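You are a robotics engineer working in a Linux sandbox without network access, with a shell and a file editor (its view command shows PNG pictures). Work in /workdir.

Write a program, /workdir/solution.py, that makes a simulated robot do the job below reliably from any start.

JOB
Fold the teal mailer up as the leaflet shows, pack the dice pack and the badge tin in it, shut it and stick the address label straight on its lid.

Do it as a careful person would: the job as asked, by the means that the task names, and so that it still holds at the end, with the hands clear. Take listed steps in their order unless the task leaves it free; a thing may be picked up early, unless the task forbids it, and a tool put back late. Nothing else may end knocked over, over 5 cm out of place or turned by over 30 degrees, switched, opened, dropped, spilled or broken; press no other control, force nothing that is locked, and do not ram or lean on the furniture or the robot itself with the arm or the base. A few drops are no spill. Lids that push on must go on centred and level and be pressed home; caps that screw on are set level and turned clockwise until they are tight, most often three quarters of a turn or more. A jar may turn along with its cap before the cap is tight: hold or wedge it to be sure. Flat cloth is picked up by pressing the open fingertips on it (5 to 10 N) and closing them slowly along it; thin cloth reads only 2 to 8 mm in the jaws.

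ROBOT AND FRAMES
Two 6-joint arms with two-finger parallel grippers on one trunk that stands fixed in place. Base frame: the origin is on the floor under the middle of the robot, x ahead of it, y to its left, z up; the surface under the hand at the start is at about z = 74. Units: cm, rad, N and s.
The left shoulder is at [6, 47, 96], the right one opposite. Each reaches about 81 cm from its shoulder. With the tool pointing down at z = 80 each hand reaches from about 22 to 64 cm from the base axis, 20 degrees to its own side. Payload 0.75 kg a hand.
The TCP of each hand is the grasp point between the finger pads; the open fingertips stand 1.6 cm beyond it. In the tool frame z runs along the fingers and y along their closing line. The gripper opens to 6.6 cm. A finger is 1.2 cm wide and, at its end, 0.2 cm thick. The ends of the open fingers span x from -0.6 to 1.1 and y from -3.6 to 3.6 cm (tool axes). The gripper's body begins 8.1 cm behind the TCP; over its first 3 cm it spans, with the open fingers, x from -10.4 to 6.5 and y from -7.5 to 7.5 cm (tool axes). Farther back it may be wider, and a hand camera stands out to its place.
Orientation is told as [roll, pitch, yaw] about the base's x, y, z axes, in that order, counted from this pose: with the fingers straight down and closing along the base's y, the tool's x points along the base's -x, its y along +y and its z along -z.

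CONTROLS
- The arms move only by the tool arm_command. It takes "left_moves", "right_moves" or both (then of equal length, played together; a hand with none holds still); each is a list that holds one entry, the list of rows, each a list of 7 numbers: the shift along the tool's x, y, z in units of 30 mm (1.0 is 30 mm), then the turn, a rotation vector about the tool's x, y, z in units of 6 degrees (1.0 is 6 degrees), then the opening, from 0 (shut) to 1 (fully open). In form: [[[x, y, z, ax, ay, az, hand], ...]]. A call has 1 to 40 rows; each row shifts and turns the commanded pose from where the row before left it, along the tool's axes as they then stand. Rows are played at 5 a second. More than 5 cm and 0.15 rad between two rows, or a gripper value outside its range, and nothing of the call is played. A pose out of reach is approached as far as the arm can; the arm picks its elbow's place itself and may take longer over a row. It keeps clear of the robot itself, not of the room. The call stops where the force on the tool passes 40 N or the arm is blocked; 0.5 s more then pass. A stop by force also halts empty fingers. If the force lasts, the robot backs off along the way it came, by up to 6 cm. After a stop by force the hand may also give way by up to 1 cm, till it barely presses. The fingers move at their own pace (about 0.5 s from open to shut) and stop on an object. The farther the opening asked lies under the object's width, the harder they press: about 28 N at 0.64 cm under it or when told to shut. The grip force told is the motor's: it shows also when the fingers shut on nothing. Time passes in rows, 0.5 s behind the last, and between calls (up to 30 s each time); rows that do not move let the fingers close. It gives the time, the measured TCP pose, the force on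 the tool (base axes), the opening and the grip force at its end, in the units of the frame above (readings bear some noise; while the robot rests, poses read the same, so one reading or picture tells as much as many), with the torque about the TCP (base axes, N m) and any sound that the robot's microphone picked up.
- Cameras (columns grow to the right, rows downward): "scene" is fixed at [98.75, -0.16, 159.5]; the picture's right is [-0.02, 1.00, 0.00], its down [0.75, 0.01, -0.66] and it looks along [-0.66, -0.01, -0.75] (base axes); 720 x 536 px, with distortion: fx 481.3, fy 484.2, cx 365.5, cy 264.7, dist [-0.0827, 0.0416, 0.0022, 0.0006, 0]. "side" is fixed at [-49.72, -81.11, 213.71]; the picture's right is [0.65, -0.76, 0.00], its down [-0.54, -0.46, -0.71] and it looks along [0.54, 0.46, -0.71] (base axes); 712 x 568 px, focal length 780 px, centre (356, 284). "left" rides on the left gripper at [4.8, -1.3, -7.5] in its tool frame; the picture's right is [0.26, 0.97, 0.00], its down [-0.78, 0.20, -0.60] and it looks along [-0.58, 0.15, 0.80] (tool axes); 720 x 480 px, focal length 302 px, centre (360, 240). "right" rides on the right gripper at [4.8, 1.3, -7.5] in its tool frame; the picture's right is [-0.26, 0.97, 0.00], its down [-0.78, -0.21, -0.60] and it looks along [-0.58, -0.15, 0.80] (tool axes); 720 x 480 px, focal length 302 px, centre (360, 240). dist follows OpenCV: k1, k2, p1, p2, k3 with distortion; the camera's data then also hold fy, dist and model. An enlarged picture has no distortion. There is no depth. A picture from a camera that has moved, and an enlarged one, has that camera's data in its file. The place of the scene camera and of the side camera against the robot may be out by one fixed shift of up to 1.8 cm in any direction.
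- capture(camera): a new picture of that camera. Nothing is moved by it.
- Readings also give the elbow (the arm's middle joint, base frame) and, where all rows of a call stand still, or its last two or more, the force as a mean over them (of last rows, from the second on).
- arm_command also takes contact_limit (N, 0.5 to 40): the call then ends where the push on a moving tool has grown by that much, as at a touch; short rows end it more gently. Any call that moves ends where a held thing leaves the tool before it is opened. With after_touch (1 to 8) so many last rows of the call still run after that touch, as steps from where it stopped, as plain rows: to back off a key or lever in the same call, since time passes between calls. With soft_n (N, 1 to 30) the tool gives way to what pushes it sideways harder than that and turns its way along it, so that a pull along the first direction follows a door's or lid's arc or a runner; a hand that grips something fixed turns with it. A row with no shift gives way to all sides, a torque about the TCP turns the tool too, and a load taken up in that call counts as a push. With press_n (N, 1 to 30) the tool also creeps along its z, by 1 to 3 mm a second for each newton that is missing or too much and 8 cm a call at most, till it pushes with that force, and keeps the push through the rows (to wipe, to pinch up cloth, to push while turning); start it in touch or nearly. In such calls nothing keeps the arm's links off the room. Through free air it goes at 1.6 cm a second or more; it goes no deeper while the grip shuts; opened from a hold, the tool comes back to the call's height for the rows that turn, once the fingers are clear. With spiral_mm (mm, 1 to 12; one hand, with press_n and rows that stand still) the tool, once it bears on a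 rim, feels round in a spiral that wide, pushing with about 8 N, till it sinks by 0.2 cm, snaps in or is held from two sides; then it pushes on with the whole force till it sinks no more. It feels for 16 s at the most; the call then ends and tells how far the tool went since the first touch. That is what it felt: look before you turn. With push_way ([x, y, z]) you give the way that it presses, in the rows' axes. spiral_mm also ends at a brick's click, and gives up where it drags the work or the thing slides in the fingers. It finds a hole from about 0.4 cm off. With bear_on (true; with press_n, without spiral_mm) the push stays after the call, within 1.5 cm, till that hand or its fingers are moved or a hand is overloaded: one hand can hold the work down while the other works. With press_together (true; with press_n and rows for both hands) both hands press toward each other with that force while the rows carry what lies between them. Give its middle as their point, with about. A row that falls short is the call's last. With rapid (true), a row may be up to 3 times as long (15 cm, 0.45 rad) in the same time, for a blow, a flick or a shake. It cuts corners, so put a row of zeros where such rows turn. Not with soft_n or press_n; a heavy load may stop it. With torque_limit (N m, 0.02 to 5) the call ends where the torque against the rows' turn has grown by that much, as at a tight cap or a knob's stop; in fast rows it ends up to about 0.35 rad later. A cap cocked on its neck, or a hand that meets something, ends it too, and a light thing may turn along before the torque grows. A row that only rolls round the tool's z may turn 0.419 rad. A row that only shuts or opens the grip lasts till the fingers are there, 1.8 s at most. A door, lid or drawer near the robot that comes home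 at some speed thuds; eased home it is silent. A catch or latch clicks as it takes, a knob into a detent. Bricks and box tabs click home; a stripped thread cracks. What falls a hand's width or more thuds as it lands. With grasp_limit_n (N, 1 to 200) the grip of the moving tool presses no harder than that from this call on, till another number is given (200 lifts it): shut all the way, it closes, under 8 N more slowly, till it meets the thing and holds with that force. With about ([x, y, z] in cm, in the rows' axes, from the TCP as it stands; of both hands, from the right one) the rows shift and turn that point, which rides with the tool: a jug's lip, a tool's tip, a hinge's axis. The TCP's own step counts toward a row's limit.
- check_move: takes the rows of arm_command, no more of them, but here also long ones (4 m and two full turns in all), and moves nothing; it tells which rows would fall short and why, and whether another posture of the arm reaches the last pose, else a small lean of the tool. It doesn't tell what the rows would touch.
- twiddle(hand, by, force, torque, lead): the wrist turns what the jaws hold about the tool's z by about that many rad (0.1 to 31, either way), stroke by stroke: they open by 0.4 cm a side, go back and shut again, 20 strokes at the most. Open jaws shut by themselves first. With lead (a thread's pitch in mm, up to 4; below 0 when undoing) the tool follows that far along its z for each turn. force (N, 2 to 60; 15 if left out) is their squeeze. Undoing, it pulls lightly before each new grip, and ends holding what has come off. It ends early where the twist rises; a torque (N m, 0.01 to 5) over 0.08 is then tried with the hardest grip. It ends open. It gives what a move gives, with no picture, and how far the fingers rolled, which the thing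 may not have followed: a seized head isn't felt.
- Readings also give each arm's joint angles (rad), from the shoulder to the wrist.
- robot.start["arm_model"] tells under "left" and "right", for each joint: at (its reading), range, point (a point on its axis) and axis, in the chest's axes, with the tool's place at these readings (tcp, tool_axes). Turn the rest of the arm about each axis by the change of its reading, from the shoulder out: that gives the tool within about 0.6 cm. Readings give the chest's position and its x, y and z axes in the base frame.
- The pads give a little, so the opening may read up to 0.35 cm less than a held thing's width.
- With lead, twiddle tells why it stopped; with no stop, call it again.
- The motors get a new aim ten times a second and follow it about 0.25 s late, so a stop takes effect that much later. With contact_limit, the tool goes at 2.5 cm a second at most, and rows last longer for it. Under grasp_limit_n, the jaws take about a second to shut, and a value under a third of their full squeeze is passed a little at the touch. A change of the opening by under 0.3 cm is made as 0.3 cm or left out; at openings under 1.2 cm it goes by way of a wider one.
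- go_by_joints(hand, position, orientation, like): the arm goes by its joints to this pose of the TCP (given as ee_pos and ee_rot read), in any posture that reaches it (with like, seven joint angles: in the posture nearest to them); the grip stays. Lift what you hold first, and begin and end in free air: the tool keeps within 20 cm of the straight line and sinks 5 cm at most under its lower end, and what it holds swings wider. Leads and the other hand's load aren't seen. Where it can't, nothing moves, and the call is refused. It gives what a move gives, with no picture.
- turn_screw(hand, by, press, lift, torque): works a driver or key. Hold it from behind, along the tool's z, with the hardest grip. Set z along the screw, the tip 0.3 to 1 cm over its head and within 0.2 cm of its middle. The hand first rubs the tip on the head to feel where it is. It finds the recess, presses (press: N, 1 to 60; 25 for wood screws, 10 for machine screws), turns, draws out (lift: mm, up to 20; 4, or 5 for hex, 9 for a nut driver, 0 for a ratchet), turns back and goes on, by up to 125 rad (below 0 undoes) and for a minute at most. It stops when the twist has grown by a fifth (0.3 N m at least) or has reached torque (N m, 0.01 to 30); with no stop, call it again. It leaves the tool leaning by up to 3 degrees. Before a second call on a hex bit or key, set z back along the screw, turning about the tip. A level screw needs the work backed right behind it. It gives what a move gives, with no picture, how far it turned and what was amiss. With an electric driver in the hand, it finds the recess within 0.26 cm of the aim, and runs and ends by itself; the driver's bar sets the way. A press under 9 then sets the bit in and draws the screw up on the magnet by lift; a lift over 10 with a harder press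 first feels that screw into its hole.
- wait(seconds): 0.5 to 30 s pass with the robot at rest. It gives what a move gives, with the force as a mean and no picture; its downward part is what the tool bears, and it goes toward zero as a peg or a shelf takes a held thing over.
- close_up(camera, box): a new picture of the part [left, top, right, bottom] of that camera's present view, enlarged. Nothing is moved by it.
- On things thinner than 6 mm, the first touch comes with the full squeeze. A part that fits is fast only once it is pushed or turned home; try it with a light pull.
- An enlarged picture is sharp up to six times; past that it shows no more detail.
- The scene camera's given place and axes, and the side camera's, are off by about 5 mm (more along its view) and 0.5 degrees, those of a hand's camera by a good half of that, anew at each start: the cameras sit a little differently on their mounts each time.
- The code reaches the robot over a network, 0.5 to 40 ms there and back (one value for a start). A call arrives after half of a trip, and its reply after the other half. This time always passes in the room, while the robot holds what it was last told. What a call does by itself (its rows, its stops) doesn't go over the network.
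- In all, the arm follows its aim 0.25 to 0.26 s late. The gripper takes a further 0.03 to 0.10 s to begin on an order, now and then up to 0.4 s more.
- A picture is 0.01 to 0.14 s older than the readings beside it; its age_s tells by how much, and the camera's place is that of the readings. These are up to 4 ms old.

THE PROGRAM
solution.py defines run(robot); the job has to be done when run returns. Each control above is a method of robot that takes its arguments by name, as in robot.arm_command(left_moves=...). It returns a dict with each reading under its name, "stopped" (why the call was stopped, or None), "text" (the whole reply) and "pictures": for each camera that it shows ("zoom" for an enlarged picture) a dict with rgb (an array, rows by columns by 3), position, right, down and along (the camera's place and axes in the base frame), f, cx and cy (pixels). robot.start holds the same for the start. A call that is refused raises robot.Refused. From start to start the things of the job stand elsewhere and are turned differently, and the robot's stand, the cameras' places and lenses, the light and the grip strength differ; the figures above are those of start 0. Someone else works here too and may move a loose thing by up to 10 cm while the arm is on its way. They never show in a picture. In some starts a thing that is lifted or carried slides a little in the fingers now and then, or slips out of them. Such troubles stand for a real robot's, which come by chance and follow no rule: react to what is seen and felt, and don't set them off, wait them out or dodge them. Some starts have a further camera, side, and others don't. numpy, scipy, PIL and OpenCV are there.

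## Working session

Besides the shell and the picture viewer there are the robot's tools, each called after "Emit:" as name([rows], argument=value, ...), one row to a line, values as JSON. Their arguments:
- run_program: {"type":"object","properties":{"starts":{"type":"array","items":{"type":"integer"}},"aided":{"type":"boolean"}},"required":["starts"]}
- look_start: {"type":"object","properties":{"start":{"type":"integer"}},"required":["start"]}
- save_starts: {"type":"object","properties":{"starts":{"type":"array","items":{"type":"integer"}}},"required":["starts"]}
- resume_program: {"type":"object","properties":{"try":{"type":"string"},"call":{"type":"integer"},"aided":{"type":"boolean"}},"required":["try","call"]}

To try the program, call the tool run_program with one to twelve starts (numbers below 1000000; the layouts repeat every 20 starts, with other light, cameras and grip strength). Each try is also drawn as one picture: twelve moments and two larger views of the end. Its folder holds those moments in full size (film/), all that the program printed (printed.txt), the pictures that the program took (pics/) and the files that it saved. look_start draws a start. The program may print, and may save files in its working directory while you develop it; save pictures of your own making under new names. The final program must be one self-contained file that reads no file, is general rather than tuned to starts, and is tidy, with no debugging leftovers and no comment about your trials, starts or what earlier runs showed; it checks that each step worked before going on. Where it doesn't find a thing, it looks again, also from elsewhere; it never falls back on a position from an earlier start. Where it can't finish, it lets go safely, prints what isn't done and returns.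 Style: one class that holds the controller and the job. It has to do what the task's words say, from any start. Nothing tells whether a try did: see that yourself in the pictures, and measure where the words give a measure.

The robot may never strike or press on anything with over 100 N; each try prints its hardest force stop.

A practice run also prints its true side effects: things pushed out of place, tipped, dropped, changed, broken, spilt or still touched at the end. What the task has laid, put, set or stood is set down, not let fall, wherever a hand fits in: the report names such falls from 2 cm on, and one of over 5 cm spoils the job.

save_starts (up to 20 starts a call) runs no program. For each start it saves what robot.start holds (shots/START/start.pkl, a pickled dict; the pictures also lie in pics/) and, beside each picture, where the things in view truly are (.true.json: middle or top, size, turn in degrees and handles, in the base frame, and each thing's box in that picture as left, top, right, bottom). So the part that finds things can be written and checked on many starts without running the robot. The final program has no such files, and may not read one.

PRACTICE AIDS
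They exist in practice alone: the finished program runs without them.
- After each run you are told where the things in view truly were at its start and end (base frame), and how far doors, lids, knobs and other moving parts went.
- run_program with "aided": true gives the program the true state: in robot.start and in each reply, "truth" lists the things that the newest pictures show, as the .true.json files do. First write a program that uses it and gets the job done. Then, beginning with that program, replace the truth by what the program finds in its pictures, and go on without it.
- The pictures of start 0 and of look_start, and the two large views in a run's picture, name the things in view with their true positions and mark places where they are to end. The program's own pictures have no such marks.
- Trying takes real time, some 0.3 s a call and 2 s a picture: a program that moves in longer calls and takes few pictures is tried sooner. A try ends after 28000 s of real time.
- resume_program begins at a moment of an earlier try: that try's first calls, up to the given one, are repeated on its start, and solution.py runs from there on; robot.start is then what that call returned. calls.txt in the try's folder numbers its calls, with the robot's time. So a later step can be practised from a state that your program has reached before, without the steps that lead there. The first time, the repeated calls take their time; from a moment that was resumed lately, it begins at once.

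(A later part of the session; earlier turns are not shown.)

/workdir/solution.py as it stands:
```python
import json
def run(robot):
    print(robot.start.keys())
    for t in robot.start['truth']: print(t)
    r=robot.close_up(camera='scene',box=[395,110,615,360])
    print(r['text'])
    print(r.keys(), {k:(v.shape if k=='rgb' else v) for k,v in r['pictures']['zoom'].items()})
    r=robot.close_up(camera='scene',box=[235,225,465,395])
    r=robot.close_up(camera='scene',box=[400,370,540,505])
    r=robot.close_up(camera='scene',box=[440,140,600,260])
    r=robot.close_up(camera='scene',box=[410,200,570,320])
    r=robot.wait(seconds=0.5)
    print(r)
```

Emit:
run_program(starts=[1], aided=true)

```text
start 1: the program ran to its end; ended at 1 s after 6 calls; force stops 0; side effects: none; picture: runs/002_start1/film.png
truly, at the start (base frame, cm): teal mailer middle [33.0, -3.9, 74.1], turned -124.0 degrees; dice pack middle [53.3, 37.1, 74.9], turned 18.0 degrees; teal mailer inside top [33.4, -4.1, 74.3], turned -124.0 degrees; badge tin middle [53.7, 27.9, 74.8], turned 176.0 degrees; address label middle [40.5, -47.0, 81.5], turned -75.0 degrees; teal mailer right back ear middle [33.6, -17.9, 74.1], turned to 0.0 degrees (shut 90.0, open 0.0); teal mailer right outer wall middle [26.2, -14.1, 74.1], turned to -0.0 degrees (shut 90.0, open 0.0); teal mailer back wall middle [40.0, -8.5, 74.1], turned to -0.0 degrees (shut 90.0, open 0.0); teal mailer right wall top middle [24.4, -16.9, 74.1], turned to 0.0 degrees (shut 90.0, open 0.0); teal mailer left front ear middle [32.5, 10.1, 74.1], turned to -0.0 degrees (shut 90.0, open 0.0); teal mailer right inner wall middle [22.6, -19.6, 74.1], turned to 0.0 degrees (shut 90.0, open 0.0); teal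 mailer right lid wing middle [41.1, -21.7, 74.1], turned to 0.0 degrees (shut 90.0, open 0.0); teal mailer right front ear middle [19.9, -8.8, 74.1], turned to -0.0 degrees (shut 90.0, open 0.0); teal mailer lid middle [46.8, -13.1, 74.1], turned to -0.0 degrees (shut 90.0, open 0.0); teal mailer left wall top middle [41.7, 9.1, 74.1], turned to 0.0 degrees (shut 90.0, open 0.0); teal mailer left outer wall middle [39.9, 6.3, 74.1], turned to -0.0 degrees (shut 90.0, open 0.0)
truly, at the end (base frame, cm): teal mailer middle [33.0, -3.9, 74.1], turned -124.0 degrees; dice pack middle [53.3, 37.1, 74.9], turned 18.0 degrees; teal mailer inside top [33.4, -4.1, 74.3], turned -124.0 degrees; badge tin middle [53.7, 27.9, 74.8], turned 176.0 degrees; address label middle [40.5, -47.0, 81.5], turned -75.0 degrees; teal mailer right back ear middle [33.6, -17.9, 74.1], turned to 0.0 degrees (shut 90.0, open 0.0); teal mailer right outer wall middle [26.2, -14.1, 74.1], turned to -0.0 degrees (shut 90.0, open 0.0); teal mailer back wall middle [40.0, -8.5, 74.1], turned to -0.0 degrees (shut 90.0, open 0.0); teal mailer right wall top middle [24.4, -16.9, 74.1], turned to 0.0 degrees (shut 90.0, open 0.0); teal mailer left front ear middle [32.5, 10.1, 74.1], turned to -0.0 degrees (shut 90.0, open 0.0); teal mailer right inner wall middle [22.6, -19.6, 74.1], turned to 0.0 degrees (shut 90.0, open 0.0); teal mailer right lid wing middle [41.1, -21.7, 74.1], turned to 0.0 degrees (shut 90.0, open 0.0); teal mailer right front ear middle [19.9, -8.8, 74.1], turned to -0.0 degrees (shut 90.0, open 0.0); teal mailer lid middle [46.8, -13.1, 74.1], turned to -0.0 degrees (shut 90.0, open 0.0); teal mailer left wall top middle [41.7, 9.1, 74.1], turned to 0.0 degrees (shut 90.0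, open 0.0); teal mailer left outer wall middle [39.9, 6.3, 74.1], turned to -0.0 degrees (shut 90.0, open 0.0)
truly, parts that move: teal mailer right back ear turns from 90 (shut) to 0 (open) degrees: 0 at the start, 0 to 0 on the way, 0 at the end; teal mailer right outer wall turns from 90 (shut) to 0 (open) degrees: -0 at the start, -0 to -0 on the way, -0 at the end; teal mailer back wall turns from 90 (shut) to 0 (open) degrees: -0 at the start, -0 to -0 on the way, -0 at the end; teal mailer right wall top turns from 90 (shut) to 0 (open) degrees: 0 at the start, 0 to 0 on the way, 0 at the end; teal mailer left front ear turns from 90 (shut) to 0 (open) degrees: -0 at the start, -0 to -0 on the way, -0 at the end; teal mailer right inner wall turns from 90 (shut) to 0 (open) degrees: 0 at the start, 0 to 0 on the way, 0 at the end; teal mailer right lid wing turns from 90 (shut) to 0 (open) degrees: 0 at the start, 0 to 0 on the way, 0 at the end; teal mailer right front ear turns from 90 (shut) to 0 (open) degrees: -0 at the start, -0 to -0 on the way, -0 at the end
 [14.2, 8.1], 'yaw': -124.0}, {'name': 'badge tin', 'centre': [53.7, 27.9, 74.8], 'size': [4.7, 4.7, 1.7], 'yaw': 176.0, 'tilt': 0, 'foot_top_z': [74.0, 75.7]}, {'name': 'address label', 'centre': [40.5, -47.0, 81.5], 'size': [8.0, 7.0, 0.0], 'yaw': -75.0, 'tilt': 0, 'foot_top_z': [81.5, 81.6]}, {'name': 'teal mailer right back ear', 'centre': [33.6, -17.9, 74.1], 'handles': [[32.2, -19.2, 74.1]], 'moves': 'turns', 'axis': [-0.83, 0.55, 0.0], 'pivot': [35.1, -16.1, 74.1], 'now': 0.0, 'shut_open': [90.0, 0.0]}, {'name': 'teal mailer right outer wall', 'centre': [26.2, -14.1, 74.1], 'moves': 'turns', 'axis': [-0.83, 0.55, 0.0], 'pivot': [27.9, -11.7, 74.1], 'now': -0.0, 'shut_open': [90.0, 0.0]}, {'name':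 'teal mailer back wall', 'centre': [40.0, -8.5, 74.1], 'moves': 'turns', 'axis': [-0.55, -0.83, 0.0], 'pivot': [37.5, -6.9, 74.1], 'now': -0.0, 'shut_open': [90.0, 0.0]}, {'name': 'teal mailer right wall top', 'centre': [24.4, -16.9, 74.1], 'moves': 'turns', 'axis': [-0.83, 0.55, 0.0], 'pivot': [24.6, -16.6, 74.1], 'now': 0.0, 'shut_open': [90.0, 0.0]}, {'name': 'teal mailer left front ear', 'centre': [32.5, 10.1, 74.1], 'handles': [[33.8, 11.4, 74.1]], 'moves': 'turns', 'axis': [0.83, -0.55, 0.0], 'pivot': [31.0, 8.2, 74.1], 'now': -0.0, 'shut_open': [90.0, 0.0]}, {'name': 'teal mailer right inner wall', 'centre': [22.6, -19.6, 74.1], 'handles': [[21.4, -21.3, 74.1]], 'moves': 'turns', 'axis': [-0.83, 0.55, 0.0], 'pivot': [24.2, -17.1, 74.1], 'now': 0.0, 'shut_open': [90.0, 0.0]}, {'name': 'teal mailer right lid wing', 'centre': [41.1, -21.7, 74.1], 'handles': [[40.9, -24.0, 74.1]], 'moves': 'turns', 'axis': [-0.83, 0.55, 0.0], 'pivot': [42.1, -19.8, 74.1], 'now': 0.0, 'shut_open': [90.0, 0.0]}, {'name': 'teal mailer right front ear', 'centre': [19.9, -8.8, 74.1], 'handles': [[19.2, -10.5, 74.1]], 'moves': 'turns', 'axis': [-0.83, 0.55, 0.0], 'pivot': [21.0, -6.7, 74.1], 'now': -0.0, 'shut_open': [90.0, 0.0]}, {'name': 'teal mailer lid', 'centre': [46.8, -13.1, 74.1], 'moves': 'turns', 'axis': [-0.55, -0.83, 0.0], 'pivot': [42.4, -10.2, 74.1], 'now': -0.0, 'shut_open': [90.0, 0.0]}, {'name': 'teal mailer left wall top', 'centre': [41.7, 9.1, 74.1], 'moves': 'turns', 'axis': [0.83, -0.55, 0.0], 'pivot': [41.5, 8.8, 74.1], 'now': 0.0, 'shut_open': [90.0, 0.0]}, {'name': 'teal mailer left outer wall', 'centre': [39.9, 6.3, 74.1], 'moves': 'turns', 'axis': [0.83, -0.55, 0.0], 'pivot': [38.2, 3.9, 74.1], 'now': -0.0, 'shut_open': [90.0, 0.0]}], 'pictures': {}}
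```

```bash
cd /workdir; ls -R runs | head -60; cat runs/002_start1/calls.txt; head -c 600 runs/002_start1/printed.txt; grep -v "^{'name" runs/002_start1/printed.txt | cut -c1-1500
```

```text
runs:
002_start1

runs/002_start1:
calls.txt
film
film.png
pics
printed.txt
solution.py

runs/002_start1/film:
00_0s.png
01_0s.png
02_0s.png
03_0s.png
04_0s.png
05_0s.png
06_1s.png
07_1s.png
08_1s.png
09_1s.png
10_1s.png
11_1s.png

runs/002_start1/pics:
000_left.json
000_left.png
000_right.json
000_right.png
000_scene.json
000_scene.png
000_side.json
000_side.png
001_zoom.json
001_zoom.png
002_zoom.json
002_zoom.png
003_zoom.json
003_zoom.png
004_zoom.json
004_zoom.png
005_zoom.json
005_zoom.png
1 0.1 s close_up
2 0.1 s close_up
3 0.1 s close_up
4 0.1 s close_up
5 0.2 s close_up
6 1.2 s wait
dict_keys(['stopped', 'text', 'clock', 'left_ee_pos', 'left_ee_rot', 'left_ft_force', 'left_torque', 'left_width', 'left_finger_force', 'left_joint angles', 'left_elbow', 'right_ee_pos', 'right_ee_rot', 'right_ft_force', 'right_torque', 'right_width', 'right_finger_force', 'right_joint angles', 'right_elbow', 'chest position', 'chest axes', 'truth', 'pictures', 'arm_model'])
{'name': 'teal mailer', 'centre': [33.0, -3.9, 74.1], 'size': [18.6, 10.8, 0.3], 'yaw': -124.0, 'tilt': 0, 'foot_top_z': [74.0, 74.3]}
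{'name': 'dice pack', 'centre': [53.3, 37.1, 74.9], 'size': [5.4, 3.7, 1.8], 'yaw': 18.dict_keys(['stopped', 'text', 'clock', 'left_ee_pos', 'left_ee_rot', 'left_ft_force', 'left_torque', 'left_width', 'left_finger_force', 'left_joint angles', 'left_elbow', 'right_ee_pos', 'right_ee_rot', 'right_ft_force', 'right_torque', 'right_width', 'right_finger_force', 'right_joint angles', 'right_elbow', 'chest position', 'chest axes', 'truth', 'pictures', 'arm_model'])
2.13 times; it has an f, cx and cy of its own
dict_keys(['stopped', 'text', '2.13 times; it has an f, cx and cy of its own', 'truth', 'pictures']) {'position': array([ 15.59, -84.89, 143.75]), 'right': array([ 0.9409, -0.3387,  0.    ]), 'down': array([-0.2063, -0.5731, -0.7931]), 'along': array([ 0.2686,  0.7462, -0.6091]), 'f': 1118.2, 'cx': 57.0, 'cy': 335.6, 'age_s': 0.087, 'rgb': (540, 720, 3)}
{'stopped': None, 'text': 'clock: 1.2\nleft_ee_pos: [32.94, 12.68, 102.69]\nleft_ee_rot: [0.014, 0.009, -0.004]\nleft_ft_force: [-1.2, 2.8, -1.9]\nleft_mean force: [-1.31, 2.12, -1.36]\nleft_torque: [-0.17, -0.01, -0.01]\nleft_width: 6.59\nleft_finger_force: 0.0\nleft_joint angles: [0.906, 0.278, 0.0, 1.312, 0.0, 1.567, 0.901]\nleft_elbow: [14.59, 35.99, 123.21]\nright_ee_pos: [32.69, -13.2, 100.69]\nright_ee_rot: [-0.012, 0.007, 0.002]\nright_ft_force: [-0.8, -0.4, -0.5]\nright_mean force: [0.21, 0.13, -0.86]\nright_torque: [0.15, -0.01, -0.01]\nright_width: 6.59\nright_finger_force: 0.1\nright_joint angles: [0.902, 0.262, 0.0, 1.401, -0.002, 1.492, 0.901]\nright_elbow: [14.41, -36.41, 123.4]\nchest position: [0.02, 0.0, 96.0]\nchest axes: [[1.0, 0.0, 0.0], [0.0, 1.0, 0.0], [0.0, 0.0, 1.0]]', 'clock': 1.2, 'left_ee_pos': [32.94, 12.68, 102.69], 'left_ee_rot': [0.014, 0.009, -0.004], 'left_ft_force': [-1.2, 2.8, -1.9],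 'left_mean force': [-1.31, 2.12, -1.36], 'left_torque': [-0.17, -0.01, -0.01], 'left_width': 6.59, 'left_finger_force': 0.0, 'left_joint angles': [0.906, 0.278, 0.0, 1.312, 0.0, 1.567, 0.901], 'left_elbow': [14.59, 35.99, 123.21], 'right_ee_pos': [32.69, -13.2, 100.69], 'right_ee_rot': [-0.012, 0.007, 0.002], 'right_ft_force': [-0.8, -0.4, -0.5], 'right_mean force': [0.21, 0.13, -0.86], 'right_torque': [0.15, -0.01, -0.01], 'right_width': 6.59, 'right_finger_force': 0.1, 'right_joint angles': [0.902, 0.262, 0.0, 1.401, -0.002, 1.492, 0.901], 'right_elbow': [14.
```

```bash
cd /workdir; python3 -c "
import cv2,numpy as np
a=[cv2.imread(f'runs/002_start1/pics/00{i}_zoom.png') for i in (4,5,2,3)]
print([x.shape for x in a])
a=[cv2.resize(x,(720,540)) for x in a]
cv2.imwrite('v/a.png',np.vstack([np.hstack(a[:2]),np.hstack(a[2:])]))"
```

```text
[(540, 720, 3), (540, 720, 3), (540, 720, 3), (540, 720, 3)]
```

View /workdir/v/a.png

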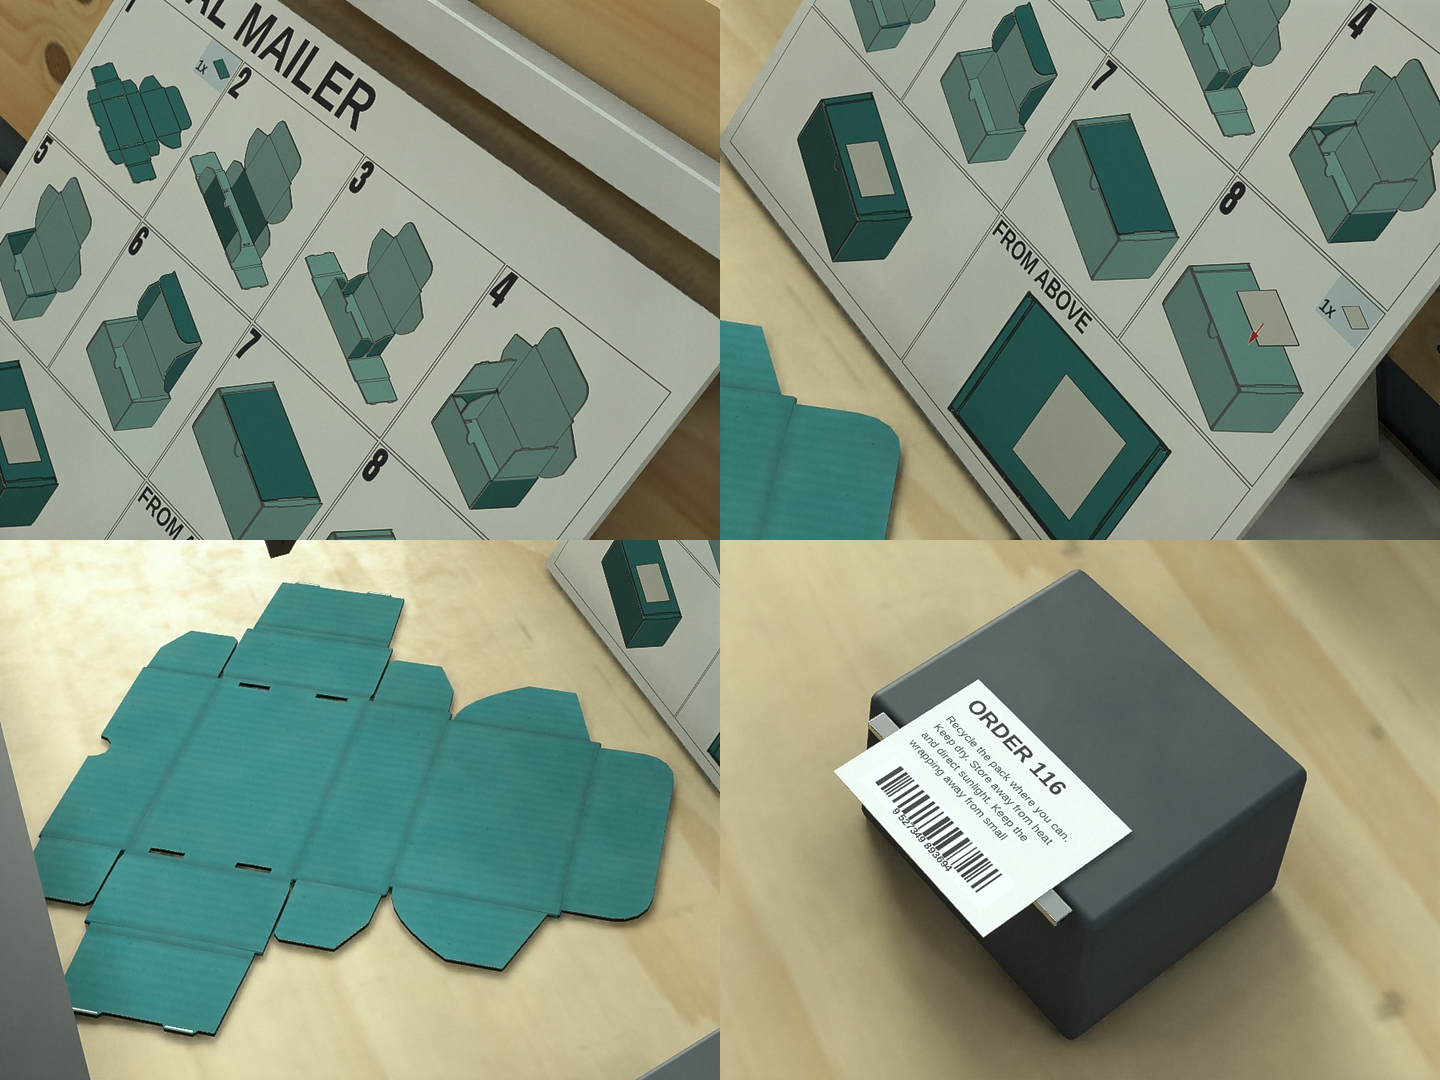

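```bash
cd /workdir; pip list 2>/dev/null | tail -n +3 | awk '{printf "%s ",$1}'; which gcc g++ cc; cat > geo.py <<'E'
import json,numpy as np,collections
acc=collections.defaultdict(list)
for i in range(20):
    T={}
    for c in ['scene','left','right','side']:
        for t in json.load(open(f'shots/{i}/pics/000_{c}.true.json'))['things']: T[t['name']]=t
    m=T['teal mailer']; c=np.array(m['centre'][:2])
    # refine yaw by pivots
    a=np.radians(m['yaw']); R=np.array([[np.cos(a),-np.sin(a)],[np.sin(a),np.cos(a)]])
    for n,t in T.items():
        if 'pivot' in t:
            acc[n].append(np.r_[R.T@(np.array(t['pivot'][:2])-c),R.T@(np.array(t['centre'][:2])-c),R.T@np.array(t['axis'][:2]),t['shut_open'], R.T@(np.array(t.get('handles',[[np.nan]*3])[0][:2])-c)])
        if n.endswith('inside'): acc[n].append(R.T@(np.array(t['top'][:2])-c))
np.set_printoptions(precision=2,suppress=True,linewidth=200)
for n in sorted(acc): print(n[12:].ljust(18),len(acc[n]),np.mean(acc[n],0))
E
python3 geo.py
```

```text
back wall          17 [-0.02  5.4   0.    8.36  1.   -0.   90.    0.     nan   nan]
front wall         13 [-0.01 -5.39 -0.01 -8.33 -1.    0.   90.    0.     nan   nan]
inside             20 [-0.01  0.39]
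left back ear      13 [ -9.     8.43 -11.37   8.22   0.     1.    90.     0.   -13.2    7.84]
left front ear     7 [ -8.99  -8.41 -11.39  -8.23   0.     1.    90.     0.   -13.19  -7.85]
left inner wall    15 [-15.93  -0.02 -18.81  -0.02  -0.     1.    90.     0.   -20.94  -0.01]
left lid wing      9 [ -8.22  16.41 -10.35  16.58   0.     1.    90.     0.   -12.4   17.68]
left outer wall    14 [ -9.33  -0.   -12.3    0.01   0.     1.    90.     0.      nan    nan]
left wall top      14 [-15.24  -0.01 -15.6   -0.03  -0.     1.    90.     0.      nan    nan]
lid                10 [-0.   11.29  0.01 16.52  1.   -0.   90.    0.     nan   nan]
right back ear     20 [ 8.99  8.43 11.36  8.22 -0.   -1.   90.    0.   13.19  7.81]
right front ear    17 [ 8.99 -8.42 11.36 -8.22 -0.   -1.   90.    0.   13.18 -7.82]
right inner wall   17 [15.9  -0.02 18.79 -0.   -0.   -1.   90.    0.   20.94 -0.02]
right lid wing     11 [ 8.21 16.37 10.36 16.58 -0.   -1.   90.    0.   12.39 17.66]
right outer wall   20 [ 9.33  0.01 12.29 -0.   -0.   -1.   90.    0.     nan   nan]
right wall top     20 [15.23 -0.01 15.58  0.   -0.   -1.   90.    0.     nan   nan]
tuck flap          1 [ 0.16 21.73  0.15 24.38  1.   -0.01 90.    0.    0.22 26.12]which: no gcc in (/usr/local/sbin:/usr/local/bin:/usr/sbin:/usr/bin:/sbin:/bin)
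which: no g++ in (/usr/local/sbin:/usr/local/bin:/usr/sbin:/usr/bin:/sbin:/bin)
which: no cc in (/usr/local/sbin:/usr/local/bin:/usr/sbin:/usr/bin:/sbin:/bin)
```

```bash
cd /workdir; cat > rect.py <<'E'
import json,numpy as np,cv2,sys
def load(p):
    j=json.load(open(p+'.json')); im=cv2.imread(p+'.png'); return im,j
def proj(j,P):
    d=P-np.array(j['position']); x=d@np.array(j['right']); y=d@np.array(j['down']); z=d@np.array(j['along'])
    x=x/z;y=y/z
    if 'dist' in j:
        k1,k2,p1,p2,k3=j['dist']; r2=x*x+y*y; k=1+k1*r2+k2*r2*r2
        x,y=x*k+2*p1*x*y+p2*(r2+2*x*x),y*k+p1*(r2+2*y*y)+2*p2*x*y
    return np.stack([j['f']*x+j['cx'],j.get('fy',j['f'])*y+j['cy']],-1)
if __name__=='__main__':
    im,j=load('runs/002_start1/pics/002_zoom')
    a=np.radians(-124+0.3); c=np.array([33.0,-3.9])
    S=28
    X,Y=np.meshgrid(np.arange(-24,24,1/S),np.arange(29,-13,-1/S))
    P=np.stack([c[0]+np.cos(a)*X-np.sin(a)*Y,c[1]+np.sin(a)*X+np.cos(a)*Y,X*0+74.3],-1)
    uv=proj(j,P).astype(np.float32)
    o=cv2.remap(im,uv[...,0],uv[...,1],cv2.INTER_CUBIC)
    cv2.imwrite('v/a.png',o)
E
python3 rect.py
```

```text
(no output)
```

View /workdir/v/a.png

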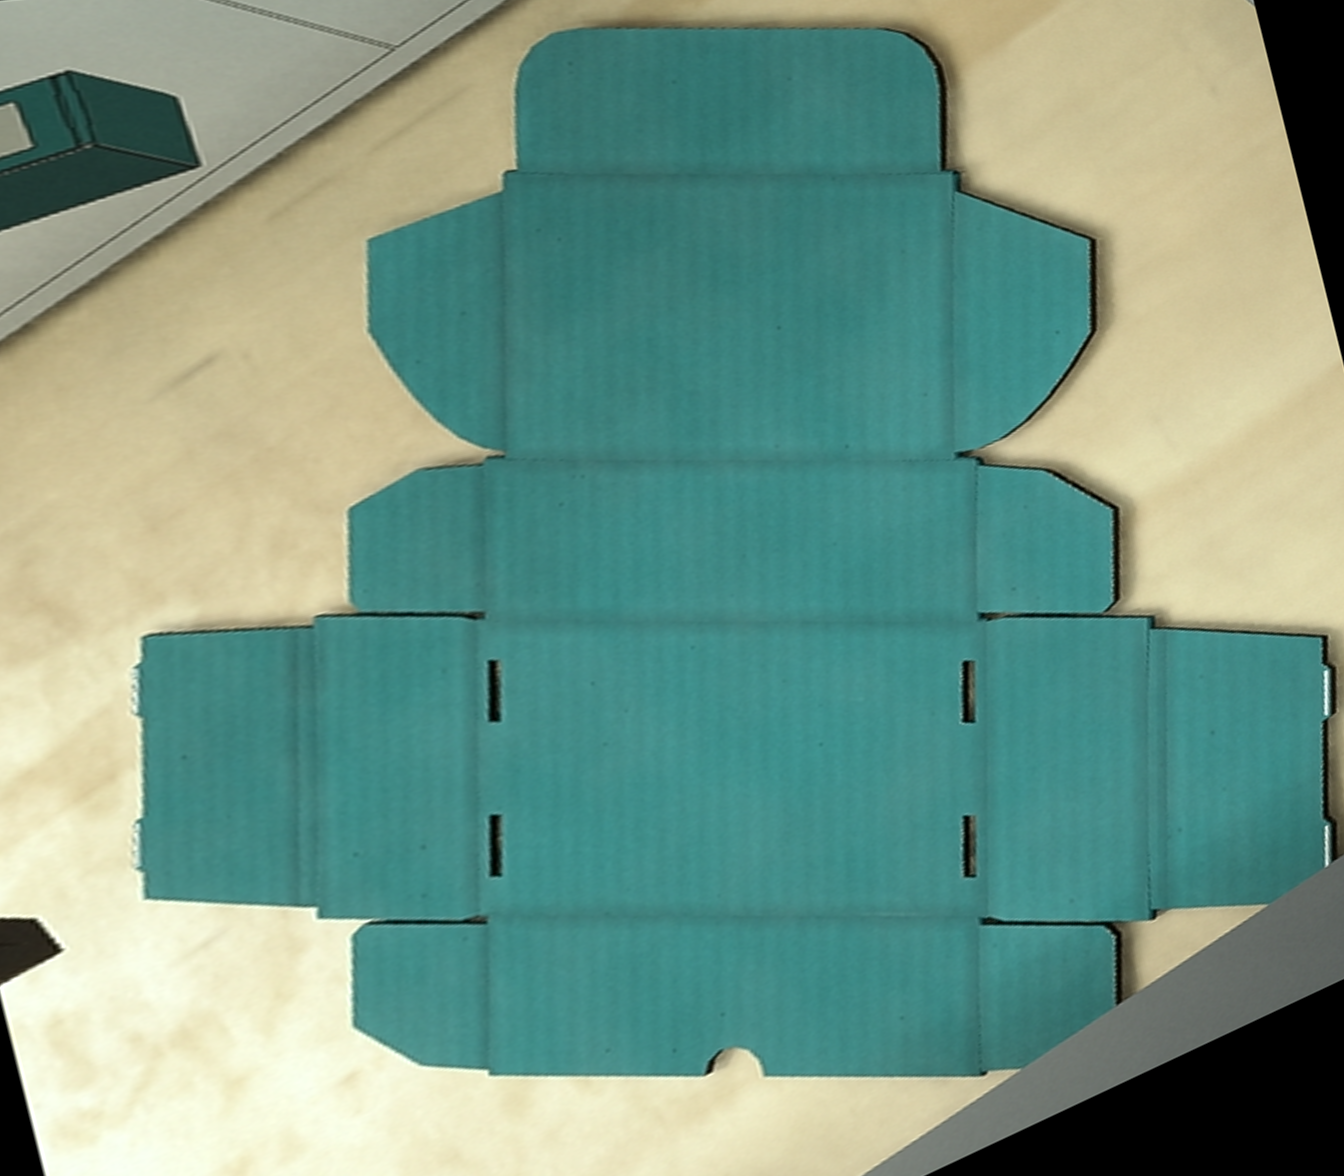

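```bash
mkdir -p /workdir/dev; cd /workdir
cat > dev/lib0.py <<'E'
import json, pickle, numpy as np, cv2
from scipy.spatial.transform import Rotation as Rot
R0=np.diag([-1.,1,-1])
def rv(v): return Rot.from_rotvec(v).as_matrix()
def lg(R): return Rot.from_matrix(R).as_rotvec()
def rpy(a): return Rot.from_euler('xyz',a).as_matrix()@R0
def Rz(d): return rv([0,0,np.radians(d)])
def Ry(d): return rv([0,np.radians(d),0])
def Rx(d): return rv([np.radians(d),0,0])
def unit(v): v=np.array(v,float); return v/np.linalg.norm(v)
def frame(z,x):
    z=unit(z); x=np.array(x,float); x=unit(x-z*(x@z)); return np.stack([x,np.cross(z,x),z],1)
H=('left','right')
LOG=open('log.txt','w')
def log(*a):
    LOG.write(' '.join(str(np.round(x,2).tolist()) if isinstance(x,(np.ndarray,float,list)) else str(x) for x in a)+'\n'); LOG.flush()
class C:
    def __init__(s,robot):
        s.r=robot; s.last=robot.start; s.n=0; s.rec=[]
        s.cmd={h:s.pose(h) for h in H}; s.g={h:min(1,s.last[h+'_width']/6.59) for h in H}
    def pose(s,h): return np.array(s.last[h+'_ee_pos']),rpy(s.last[h+'_ee_rot'])
    def call(s,name,**k):
        r=getattr(s.r,name)(**k); s.n+=1
        if 'left_ee_pos' in r: s.last=r
        rr={a:b for a,b in r.items() if a!='pictures'}
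        rr['cams']={c:{a:b for a,b in p.items() if a!='rgb'} for c,p in r['pictures'].items()}
        s.rec.append(dict(n=s.n,name=name,args=k,r=rr,cmd=dict(s.cmd),last={a:b for a,b in s.last.items() if a not in('pictures','truth')}))
        return r
    def save(s): pickle.dump(s.rec,open('rec.pkl','wb'))
    def rows(s,h,poses):
        p,R=s.cmd[h]; out=[]
        for q,Q,g in poses:
            out.append([*map(float,R.T@(q-p)/3),*map(float,np.degrees(lg(R.T@Q))/6),float(g)]); p,R=q,Q
        s.cmd[h]=(p,R); s.g[h]=g
        return out
    def line(s,h,p=None,R=None,g=None,n=None,step=3.,turn=.13):
        p0,R0_=s.cmd[h]; p=p0 if p is None else np.array(p,float); R=R0_ if R is None else R
        g=s.g[h] if g is None else g
        w=lg(R0_.T@R)
        n=n or int(max(1,np.ceil(np.linalg.norm(p-p0)/step),np.ceil(np.linalg.norm(w)/turn)))
        return [(p0+(p-p0)*k/n,R0_@rv(w*k/n),g) for k in range(1,n+1)]
    def play(s,paths,**k):
        n=max(map(len,paths.values()))
        paths={h:v+[v[-1]]*(n-len(v)) for h,v in paths.items()}
        for i in range(0,n,40):
            r=s.call('arm_command',**{h+'_moves':[s.rows(h,v[i:i+40])] for h,v in paths.items()},**k)
            if r['stopped']: log('STOP',r['stopped']); break
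        return r
    def go(s,h,p=None,R=None,g=None,n=None,step=3.,**k): return s.play({h:s.line(h,p,R,g,n,step)},**k)
    def st(s,h,tag=''):
        p,R=s.pose(h); q,Q=s.cmd[h]
        log(s.n,tag,h,'t',s.last['clock'],'p',p,'p-cmd',p-q,'rot',np.degrees(lg(R@Q.T)),'F',s.last[h+'_ft_force'],'w',s.last[h+'_width'])
E
cat > dev/e1.py <<'E'
def run(robot):
    c=C(robot)
    h='left'
    p,R=c.cmd[h]
    r=c.go(h,p+[0,0,-10]); c.st(h,'down'); log(r['text'],list(r['pictures']))
    for i in range(3): c.go(h,n=2); c.st(h,'zero')
    c.go(h,p); c.st(h,'up')
    c.go(h,p+[0,10,0]); c.st(h,'y+')
    c.go(h,p); c.st(h,'y-')
    for i in range(5): c.go(h,c.cmd[h][0]+[0,.2,0]); c.st(h,'small')
    c.go(h,[35,35,82],R0,0); c.st(h,'over table')
    for i in range(16): c.go(h,c.cmd[h][0]+[0,0,-.5]); c.st(h,'small down')
    for i in range(2): c.go(h,n=2); c.st(h,'zero')
    for i in range(5): c.go(h,c.cmd[h][0]+[0,0,.5]); c.st(h,'small up')
    r=c.go(h,c.cmd[h][0]+[0,0,4]); c.st(h,'up')
    r=c.go(h,c.cmd[h][0]+[0,0,-8],step=.5,contact_limit=4); c.st(h,'touch'); log(r['text'])
    for i in range(2): c.go(h,n=2); c.st(h,'zero')
    r=c.go(h,c.cmd[h][0]+[0,0,8]); c.st(h,'up')
    r=c.call('check_move',left_moves=[[[0,30,0,0,0,0,1]]]); log(r['text'])
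    c.save()
E
cat dev/lib0.py dev/e1.py > solution.py
```

```text
(no output)
```

Emit:
run_program(starts=[1], aided=true)

```text
start 1: the program ran to its end; ended at 36 s after 42 calls; force stops 1, the hardest at 50 N; side effects: none; picture: runs/003_start1/film.png
truly, at the start (base frame, cm): teal mailer middle [33.0, -3.9, 74.1], turned -124.0 degrees; dice pack middle [53.3, 37.1, 74.9], turned 18.0 degrees; teal mailer inside top [33.4, -4.1, 74.3], turned -124.0 degrees; badge tin middle [53.7, 27.9, 74.8], turned 176.0 degrees; address label middle [40.5, -47.0, 81.5], turned -75.0 degrees; teal mailer right back ear middle [33.6, -17.9, 74.1], turned to 0.0 degrees (shut 90.0, open 0.0); teal mailer right outer wall middle [26.2, -14.1, 74.1], turned to -0.0 degrees (shut 90.0, open 0.0); teal mailer back wall middle [40.0, -8.5, 74.1], turned to -0.0 degrees (shut 90.0, open 0.0); teal mailer right wall top middle [24.4, -16.9, 74.1], turned to 0.0 degrees (shut 90.0, open 0.0); teal mailer left front ear middle [32.5, 10.1, 74.1], turned to -0.0 degrees (shut 90.0, open 0.0); teal mailer right inner wall middle [22.6, -19.6, 74.1], turned to 0.0 degrees (shut 90.0, open 0.0); teal mailer right lid wing middle [41.1, -21.7, 74.1], turned to 0.0 degrees (shut 90.0, open 0.0); teal mailer right front ear middle [19.9, -8.8, 74.1], turned to -0.0 degrees (shut 90.0, open 0.0); teal mailer lid middle [46.8, -13.1, 74.1], turned to -0.0 degrees (shut 90.0, open 0.0); teal mailer left wall top middle [41.7, 9.1, 74.1], turned to 0.0 degrees (shut 90.0, open 0.0); teal mailer left outer wall middle [39.9, 6.3, 74.1], turned to -0.0 degrees (shut 90.0, open 0.0)
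truly, at the end (base frame, cm): teal mailer middle [33.0, -3.9, 74.1], turned -124.0 degrees; dice pack middle [53.3, 37.1, 74.9], turned 18.0 degrees; teal mailer inside top [33.4, -4.1, 74.3], turned -124.0 degrees; badge tin middle [53.7, 27.9, 74.8], turned 176.0 degrees; address label middle [40.5, -47.0, 81.5], turned -75.0 degrees; lead plug middle [41.3, 48.6, 74.7], turned -90.0 degrees; motor lead middle [29.1, 52.3, 74.3]; lead plug middle [41.3, 55.9, 74.7], turned -90.0 degrees; teal mailer right back ear middle [33.6, -17.9, 74.1], turned to 0.0 degrees (shut 90.0, open 0.0); teal mailer right outer wall middle [26.2, -14.1, 74.1], turned to -0.0 degrees (shut 90.0, open 0.0); teal mailer back wall middle [40.0, -8.5, 74.1], turned to -0.0 degrees (shut 90.0, open 0.0); teal mailer right wall top middle [24.4, -16.9, 74.1], turned to 0.0 degrees (shut 90.0, open 0.0); teal mailer left inner wall middle [43.5, 11.7, 74.1], turned to 0.0 degrees (shut 90.0, open 0.0); teal mailer left front ear middle [32.5, 10.1, 74.1], turned to -0.0 degrees (shut 90.0, open 0.0); teal mailer right inner wall middle [22.6, -19.6, 74.1], turned to 0.0 degrees (shut 90.0, open 0.0); teal mailer right lid wing middle [41.1, -21.7, 74.1], turned to 0.0 degrees (shut 90.0, open 0.0)
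truly, parts that move: teal mailer right back ear turns from 90 (shut) to 0 (open) degrees: 0 at the start, 0 to 0 on the way, 0 at the end; teal mailer right outer wall turns from 90 (shut) to 0 (open) degrees: -0 at the start, -0 to -0 on the way, -0 at the end; teal mailer back wall turns from 90 (shut) to 0 (open) degrees: -0 at the start, -0 to -0 on the way, -0 at the end; teal mailer right wall top turns from 90 (shut) to 0 (open) degrees: 0 at the start, 0 to 0 on the way, 0 at the end; teal mailer left front ear turns from 90 (shut) to 0 (open) degrees: -0 at the start, -0 to -0 on the way, -0 at the end; teal mailer right inner wall turns from 90 (shut) to 0 (open) degrees: 0 at the start, 0 to 0 on the way, 0 at the end; teal mailer right lid wing turns from 90 (shut) to 0 (open) degrees: 0 at the start, 0 to 0 on the way, 0 at the end; teal mailer right front ear turns from 90 (shut) to 0 (open) degrees: -0 at the start, -0 to -0 on the way, -0 at the end
```

```bash
cd /workdir; d=$(ls -d runs/* | tail -1); ls $d; grep -v "^right_\|^chest\|elbow" $d/log.txt
```

```text
calls.txt
film
film.png
log.txt
pics
printed.txt
rec.pkl
solution.py
1 down left t 1.4 p [33.02, 12.65, 93.38] p-cmd [0.08, -0.03, 0.69] rot [-0.46, -0.4, 0.0] F [2.3, -0.7, 5.1] w 6.59
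clock: 1.4
left_ee_pos: [33.02, 12.65, 93.38]
left_ee_rot: [0.005, 0.002, -0.004]
left_ft_force: [2.3, -0.7, 5.1]
left_torque: [0.16, 0.24, 0.0]
left_width: 6.59
left_finger_force: 0.0
left_joint angles: [0.904, 0.326, 0.0, 1.555, 0.0, 1.265, 0.901]
left joints allow a turn about the tool's z of: [3.84, -2.094]
2 zero left t 2.3 p [33.03, 12.66, 93.33] p-cmd [0.09, -0.02, 0.64] rot [-0.46, -0.4, 0.0] F [1.1, -0.5, 5.6] w 6.59
3 zero left t 3.2 p [33.02, 12.67, 93.31] p-cmd [0.08, -0.01, 0.62] rot [-0.46, -0.4, 0.0] F [1.3, -0.9, 5.7] w 6.59
4 zero left t 4.1 p [33.01, 12.67, 93.28] p-cmd [0.07, -0.01, 0.59] rot [-0.46, -0.4, 0.0] F [1.5, -0.9, 4.9] w 6.59
5 up left t 5.4 p [32.92, 12.69, 101.72] p-cmd [-0.02, 0.01, -0.97] rot [0.98, 0.8, 0.04] F [-0.3, -0.8, -5.9] w 6.59
6 y+ left t 6.7 p [33.06, 22.46, 102.46] p-cmd [0.12, -0.22, -0.23] rot [0.29, 0.51, 0.11] F [11.6, -10.1, 3.9] w 6.59
7 y- left t 8.0 p [32.84, 12.9, 102.74] p-cmd [-0.1, 0.22, 0.05] rot [-0.17, -0.11, -0.17] F [-8.3, 11.5, -6.3] w 6.59
8 small left t 8.7 p [32.87, 12.82, 102.75] p-cmd [-0.07, -0.06, 0.06] rot [-0.17, -0.11, -0.17] F [-2.1, 3.7, -1.5] w 6.59
9 small left t 9.4 p [32.92, 12.88, 102.75] p-cmd [-0.02, -0.2, 0.06] rot [-0.12, -0.11, -0.06] F [2.4, -4.1, 1.5] w 6.59
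10 small left t 10.1 p [32.97, 13.03, 102.63] p-cmd [0.03, -0.25, -0.06] rot [0.06, 0.11, 0.06] F [6.7, -8.5, 5.3] w 6.59
11 small left t 10.8 p [32.92, 13.23, 102.33] p-cmd [-0.02, -0.25, -0.36] rot [0.46, 0.4, -0.01] F [9.6, -13.4, 4.7] w 6.59
12 small left t 11.5 p [32.91, 13.43, 102.13] p-cmd [-0.03, -0.25, -0.56] rot [0.63, 0.46, 0.05] F [11.7, -14.6, 4.0] w 6.59
13 over table left t 14.1 p [35.27, 34.62, 82.54] p-cmd [0.27, -0.38, 0.54] rot [-0.63, -0.34, -0.17] F [1.1, -0.6, 5.8] w 0.0
14 small down left t 14.8 p [35.26, 34.64, 82.03] p-cmd [0.26, -0.36, 0.53] rot [-0.63, -0.34, -0.17] F [2.4, -1.6, 5.4] w 0.0
15 small down left t 15.4 p [35.31, 34.63, 81.48] p-cmd [0.31, -0.37, 0.48] rot [-0.75, -0.34, -0.17] F [2.0, -1.0, 5.8] w 0.0
16 small down left t 16.2 p [35.23, 34.65, 80.97] p-cmd [0.23, -0.35, 0.47] rot [-0.63, -0.34, -0.17] F [1.2, -1.4, 4.9] w 0.0
17 small down left t 16.9 p [35.3, 34.59, 80.5] p-cmd [0.3, -0.41, 0.5] rot [-0.69, -0.4, -0.17] F [2.2, -1.1, 5.9] w 0.0
18 small down left t 17.6 p [35.27, 34.6, 79.97] p-cmd [0.27, -0.4, 0.47] rot [-0.69, -0.29, -0.12] F [1.8, -1.5, 6.6] w 0.0
19 small down left t 18.3 p [35.31, 34.62, 79.47] p-cmd [0.31, -0.38, 0.47] rot [-0.69, -0.4, -0.12] F [2.7, -1.4, 5.7] w 0.0
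20 small down left t 19.0 p [35.23, 34.61, 78.94] p-cmd [0.23, -0.39, 0.44] rot [-0.63, -0.23, -0.12] F [0.9, -0.4, 5.2] w 0.0
21 small down left t 19.7 p [35.29, 34.61, 78.46] p-cmd [0.29, -0.39, 0.46] rot [-0.69, -0.34, -0.12] F [2.1, -0.2, 5.8] w 0.0
22 small down left t 20.4 p [35.27, 34.62, 77.89] p-cmd [0.27, -0.38, 0.39] rot [-0.63, -0.23, -0.12] F [1.7, -1.1, 5.7] w 0.0
23 small down left t 21.1 p [35.29, 34.62, 77.43] p-cmd [0.29, -0.38, 0.43] rot [-0.69, -0.34, -0.12] F [2.5, -1.1, 5.5] w 0.0
24 small down left t 21.8 p [35.29, 34.62, 76.91] p-cmd [0.29, -0.38, 0.41] rot [-0.69, -0.23, -0.12] F [1.6, -1.3, 5.3] w 0.0
25 small down left t 22.5 p [35.29, 34.62, 76.43] p-cmd [0.29, -0.38, 0.43] rot [-0.69, -0.34, -0.12] F [2.8, -1.7, 5.3] w 0.0
26 small down left t 23.2 p [35.29, 34.6, 75.88] p-cmd [0.29, -0.4, 0.38] rot [-0.69, -0.34, -0.12] F [1.8, -2.2, 5.3] w 0.0
27 small down left t 23.9 p [35.28, 34.61, 75.55] p-cmd [0.28, -0.39, 0.55] rot [-0.69, -0.34, -0.12] F [0.7, -0.8, 10.4] w 0.0
28 small down left t 24.6 p [35.3, 34.63, 75.52] p-cmd [0.3, -0.37, 1.02] rot [-0.69, -0.34, -0.12] F [-7.5, 3.3, 29.6] w 0.0
STOP stopped in row 1 (left hand): the force on the tool passed its limit at 50 N (the readings are from after the stop); the commanded pose is now the measured one
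29 small down left t 25.5 p [35.3, 34.57, 75.57] p-cmd [0.3, -0.43, 1.57] rot [-0.8, -0.51, -0.12] F [1.0, -1.7, 4.2] w 0.01
30 zero left t 26.4 p [35.29, 34.56, 75.57] p-cmd [0.29, -0.44, 1.57] rot [-0.8, -0.51, -0.12] F [-1.1, 0.0, 3.9] w 0.01
31 zero left t 27.3 p [35.29, 34.56, 75.58] p-cmd [0.29, -0.44, 1.58] rot [-0.8, -0.51, -0.12] F [-1.3, 0.6, 4.1] w 0.01
32 small up left t 28.0 p [35.16, 34.64, 75.59] p-cmd [0.16, -0.36, 1.09] rot [-0.63, 0.0, -0.06] F [3.2, -2.0, -8.2] w 0.0
33 small up left t 28.7 p [35.09, 34.69, 75.98] p-cmd [0.09, -0.31, 0.98] rot [-0.52, 0.17, 0.0] F [3.4, -2.0, -9.3] w 0.0
34 small up left t 29.4 p [35.14, 34.67, 76.48] p-cmd [0.14, -0.33, 0.98] rot [-0.63, 0.11, 0.0] F [4.5, -1.8, -9.9] w 0.0
35 small up left t 30.1 p [35.08, 34.71, 77.03] p-cmd [0.08, -0.29, 1.03] rot [-0.63, 0.17, 0.0] F [3.2, -1.6, -9.7] w 0.0
36 small up left t 30.8 p [35.09, 34.7, 77.48] p-cmd [0.09, -0.3, 0.98] rot [-0.63, 0.11, 0.0] F [4.0, -2.4, -8.7] w 0.0
37 up left t 31.7 p [34.78, 34.88, 81.3] p-cmd [-0.22, -0.12, 0.8] rot [-0.51, 0.52, -0.23] F [-1.1, -0.5, -8.7] w 0.0
STOP stopped in row 3 (left hand): the force on the tool changed by as much as was asked; the commanded pose now lies on the row's line, as far along as the tool got
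38 touch left t 32.9 p [35.05, 34.76, 81.26] p-cmd [0.05, -0.24, 8.76] rot [-0.69, -0.11, -0.23] F [0.6, -1.3, -3.3] w 0.0
clock: 32.9
left_ee_pos: [35.05, 34.76, 81.26]
left_ee_rot: [-0.012, -0.002, -0.004]
left_ft_force: [0.6, -1.3, -3.3]
left_torque: [-0.19, -0.34, 0.06]
left_width: 0.0
left_finger_force: 0.0
left_joint angles: [0.391, 0.208, 0.0, 2.232, 0.017, 0.696, 0.374]
left joints allow a turn about the tool's z of: [3.316, -2.618]
stops so far: 1, the hardest at 50 N
stopped in row 3 (left hand): the force on the tool changed by as much as was asked; the commanded pose now lies on the row's line, as far along as the tool got
39 zero left t 33.8 p [35.04, 34.77, 81.26] p-cmd [0.04, -0.23, 8.76] rot [-0.69, -0.11, -0.23] F [1.5, -0.1, -2.4] w 0.0
40 zero left t 34.7 p [35.04, 34.77, 81.26] p-cmd [0.04, -0.23, 8.76] rot [-0.69, -0.11, -0.23] F [1.1, -1.5, -2.4] w 0.0
41 up left t 35.8 p [34.64, 34.96, 88.63] p-cmd [-0.36, -0.04, 8.13] rot [-0.4, 0.92, -0.4] F [-0.1, -0.7, -8.6] w 0.0
left hand would fall short: row 1 (row 1: joint 2 at its end (1 is at the shoulder); short by 26.6 cm and 0.0 rad; no clear posture reaches the last pose from here)
```

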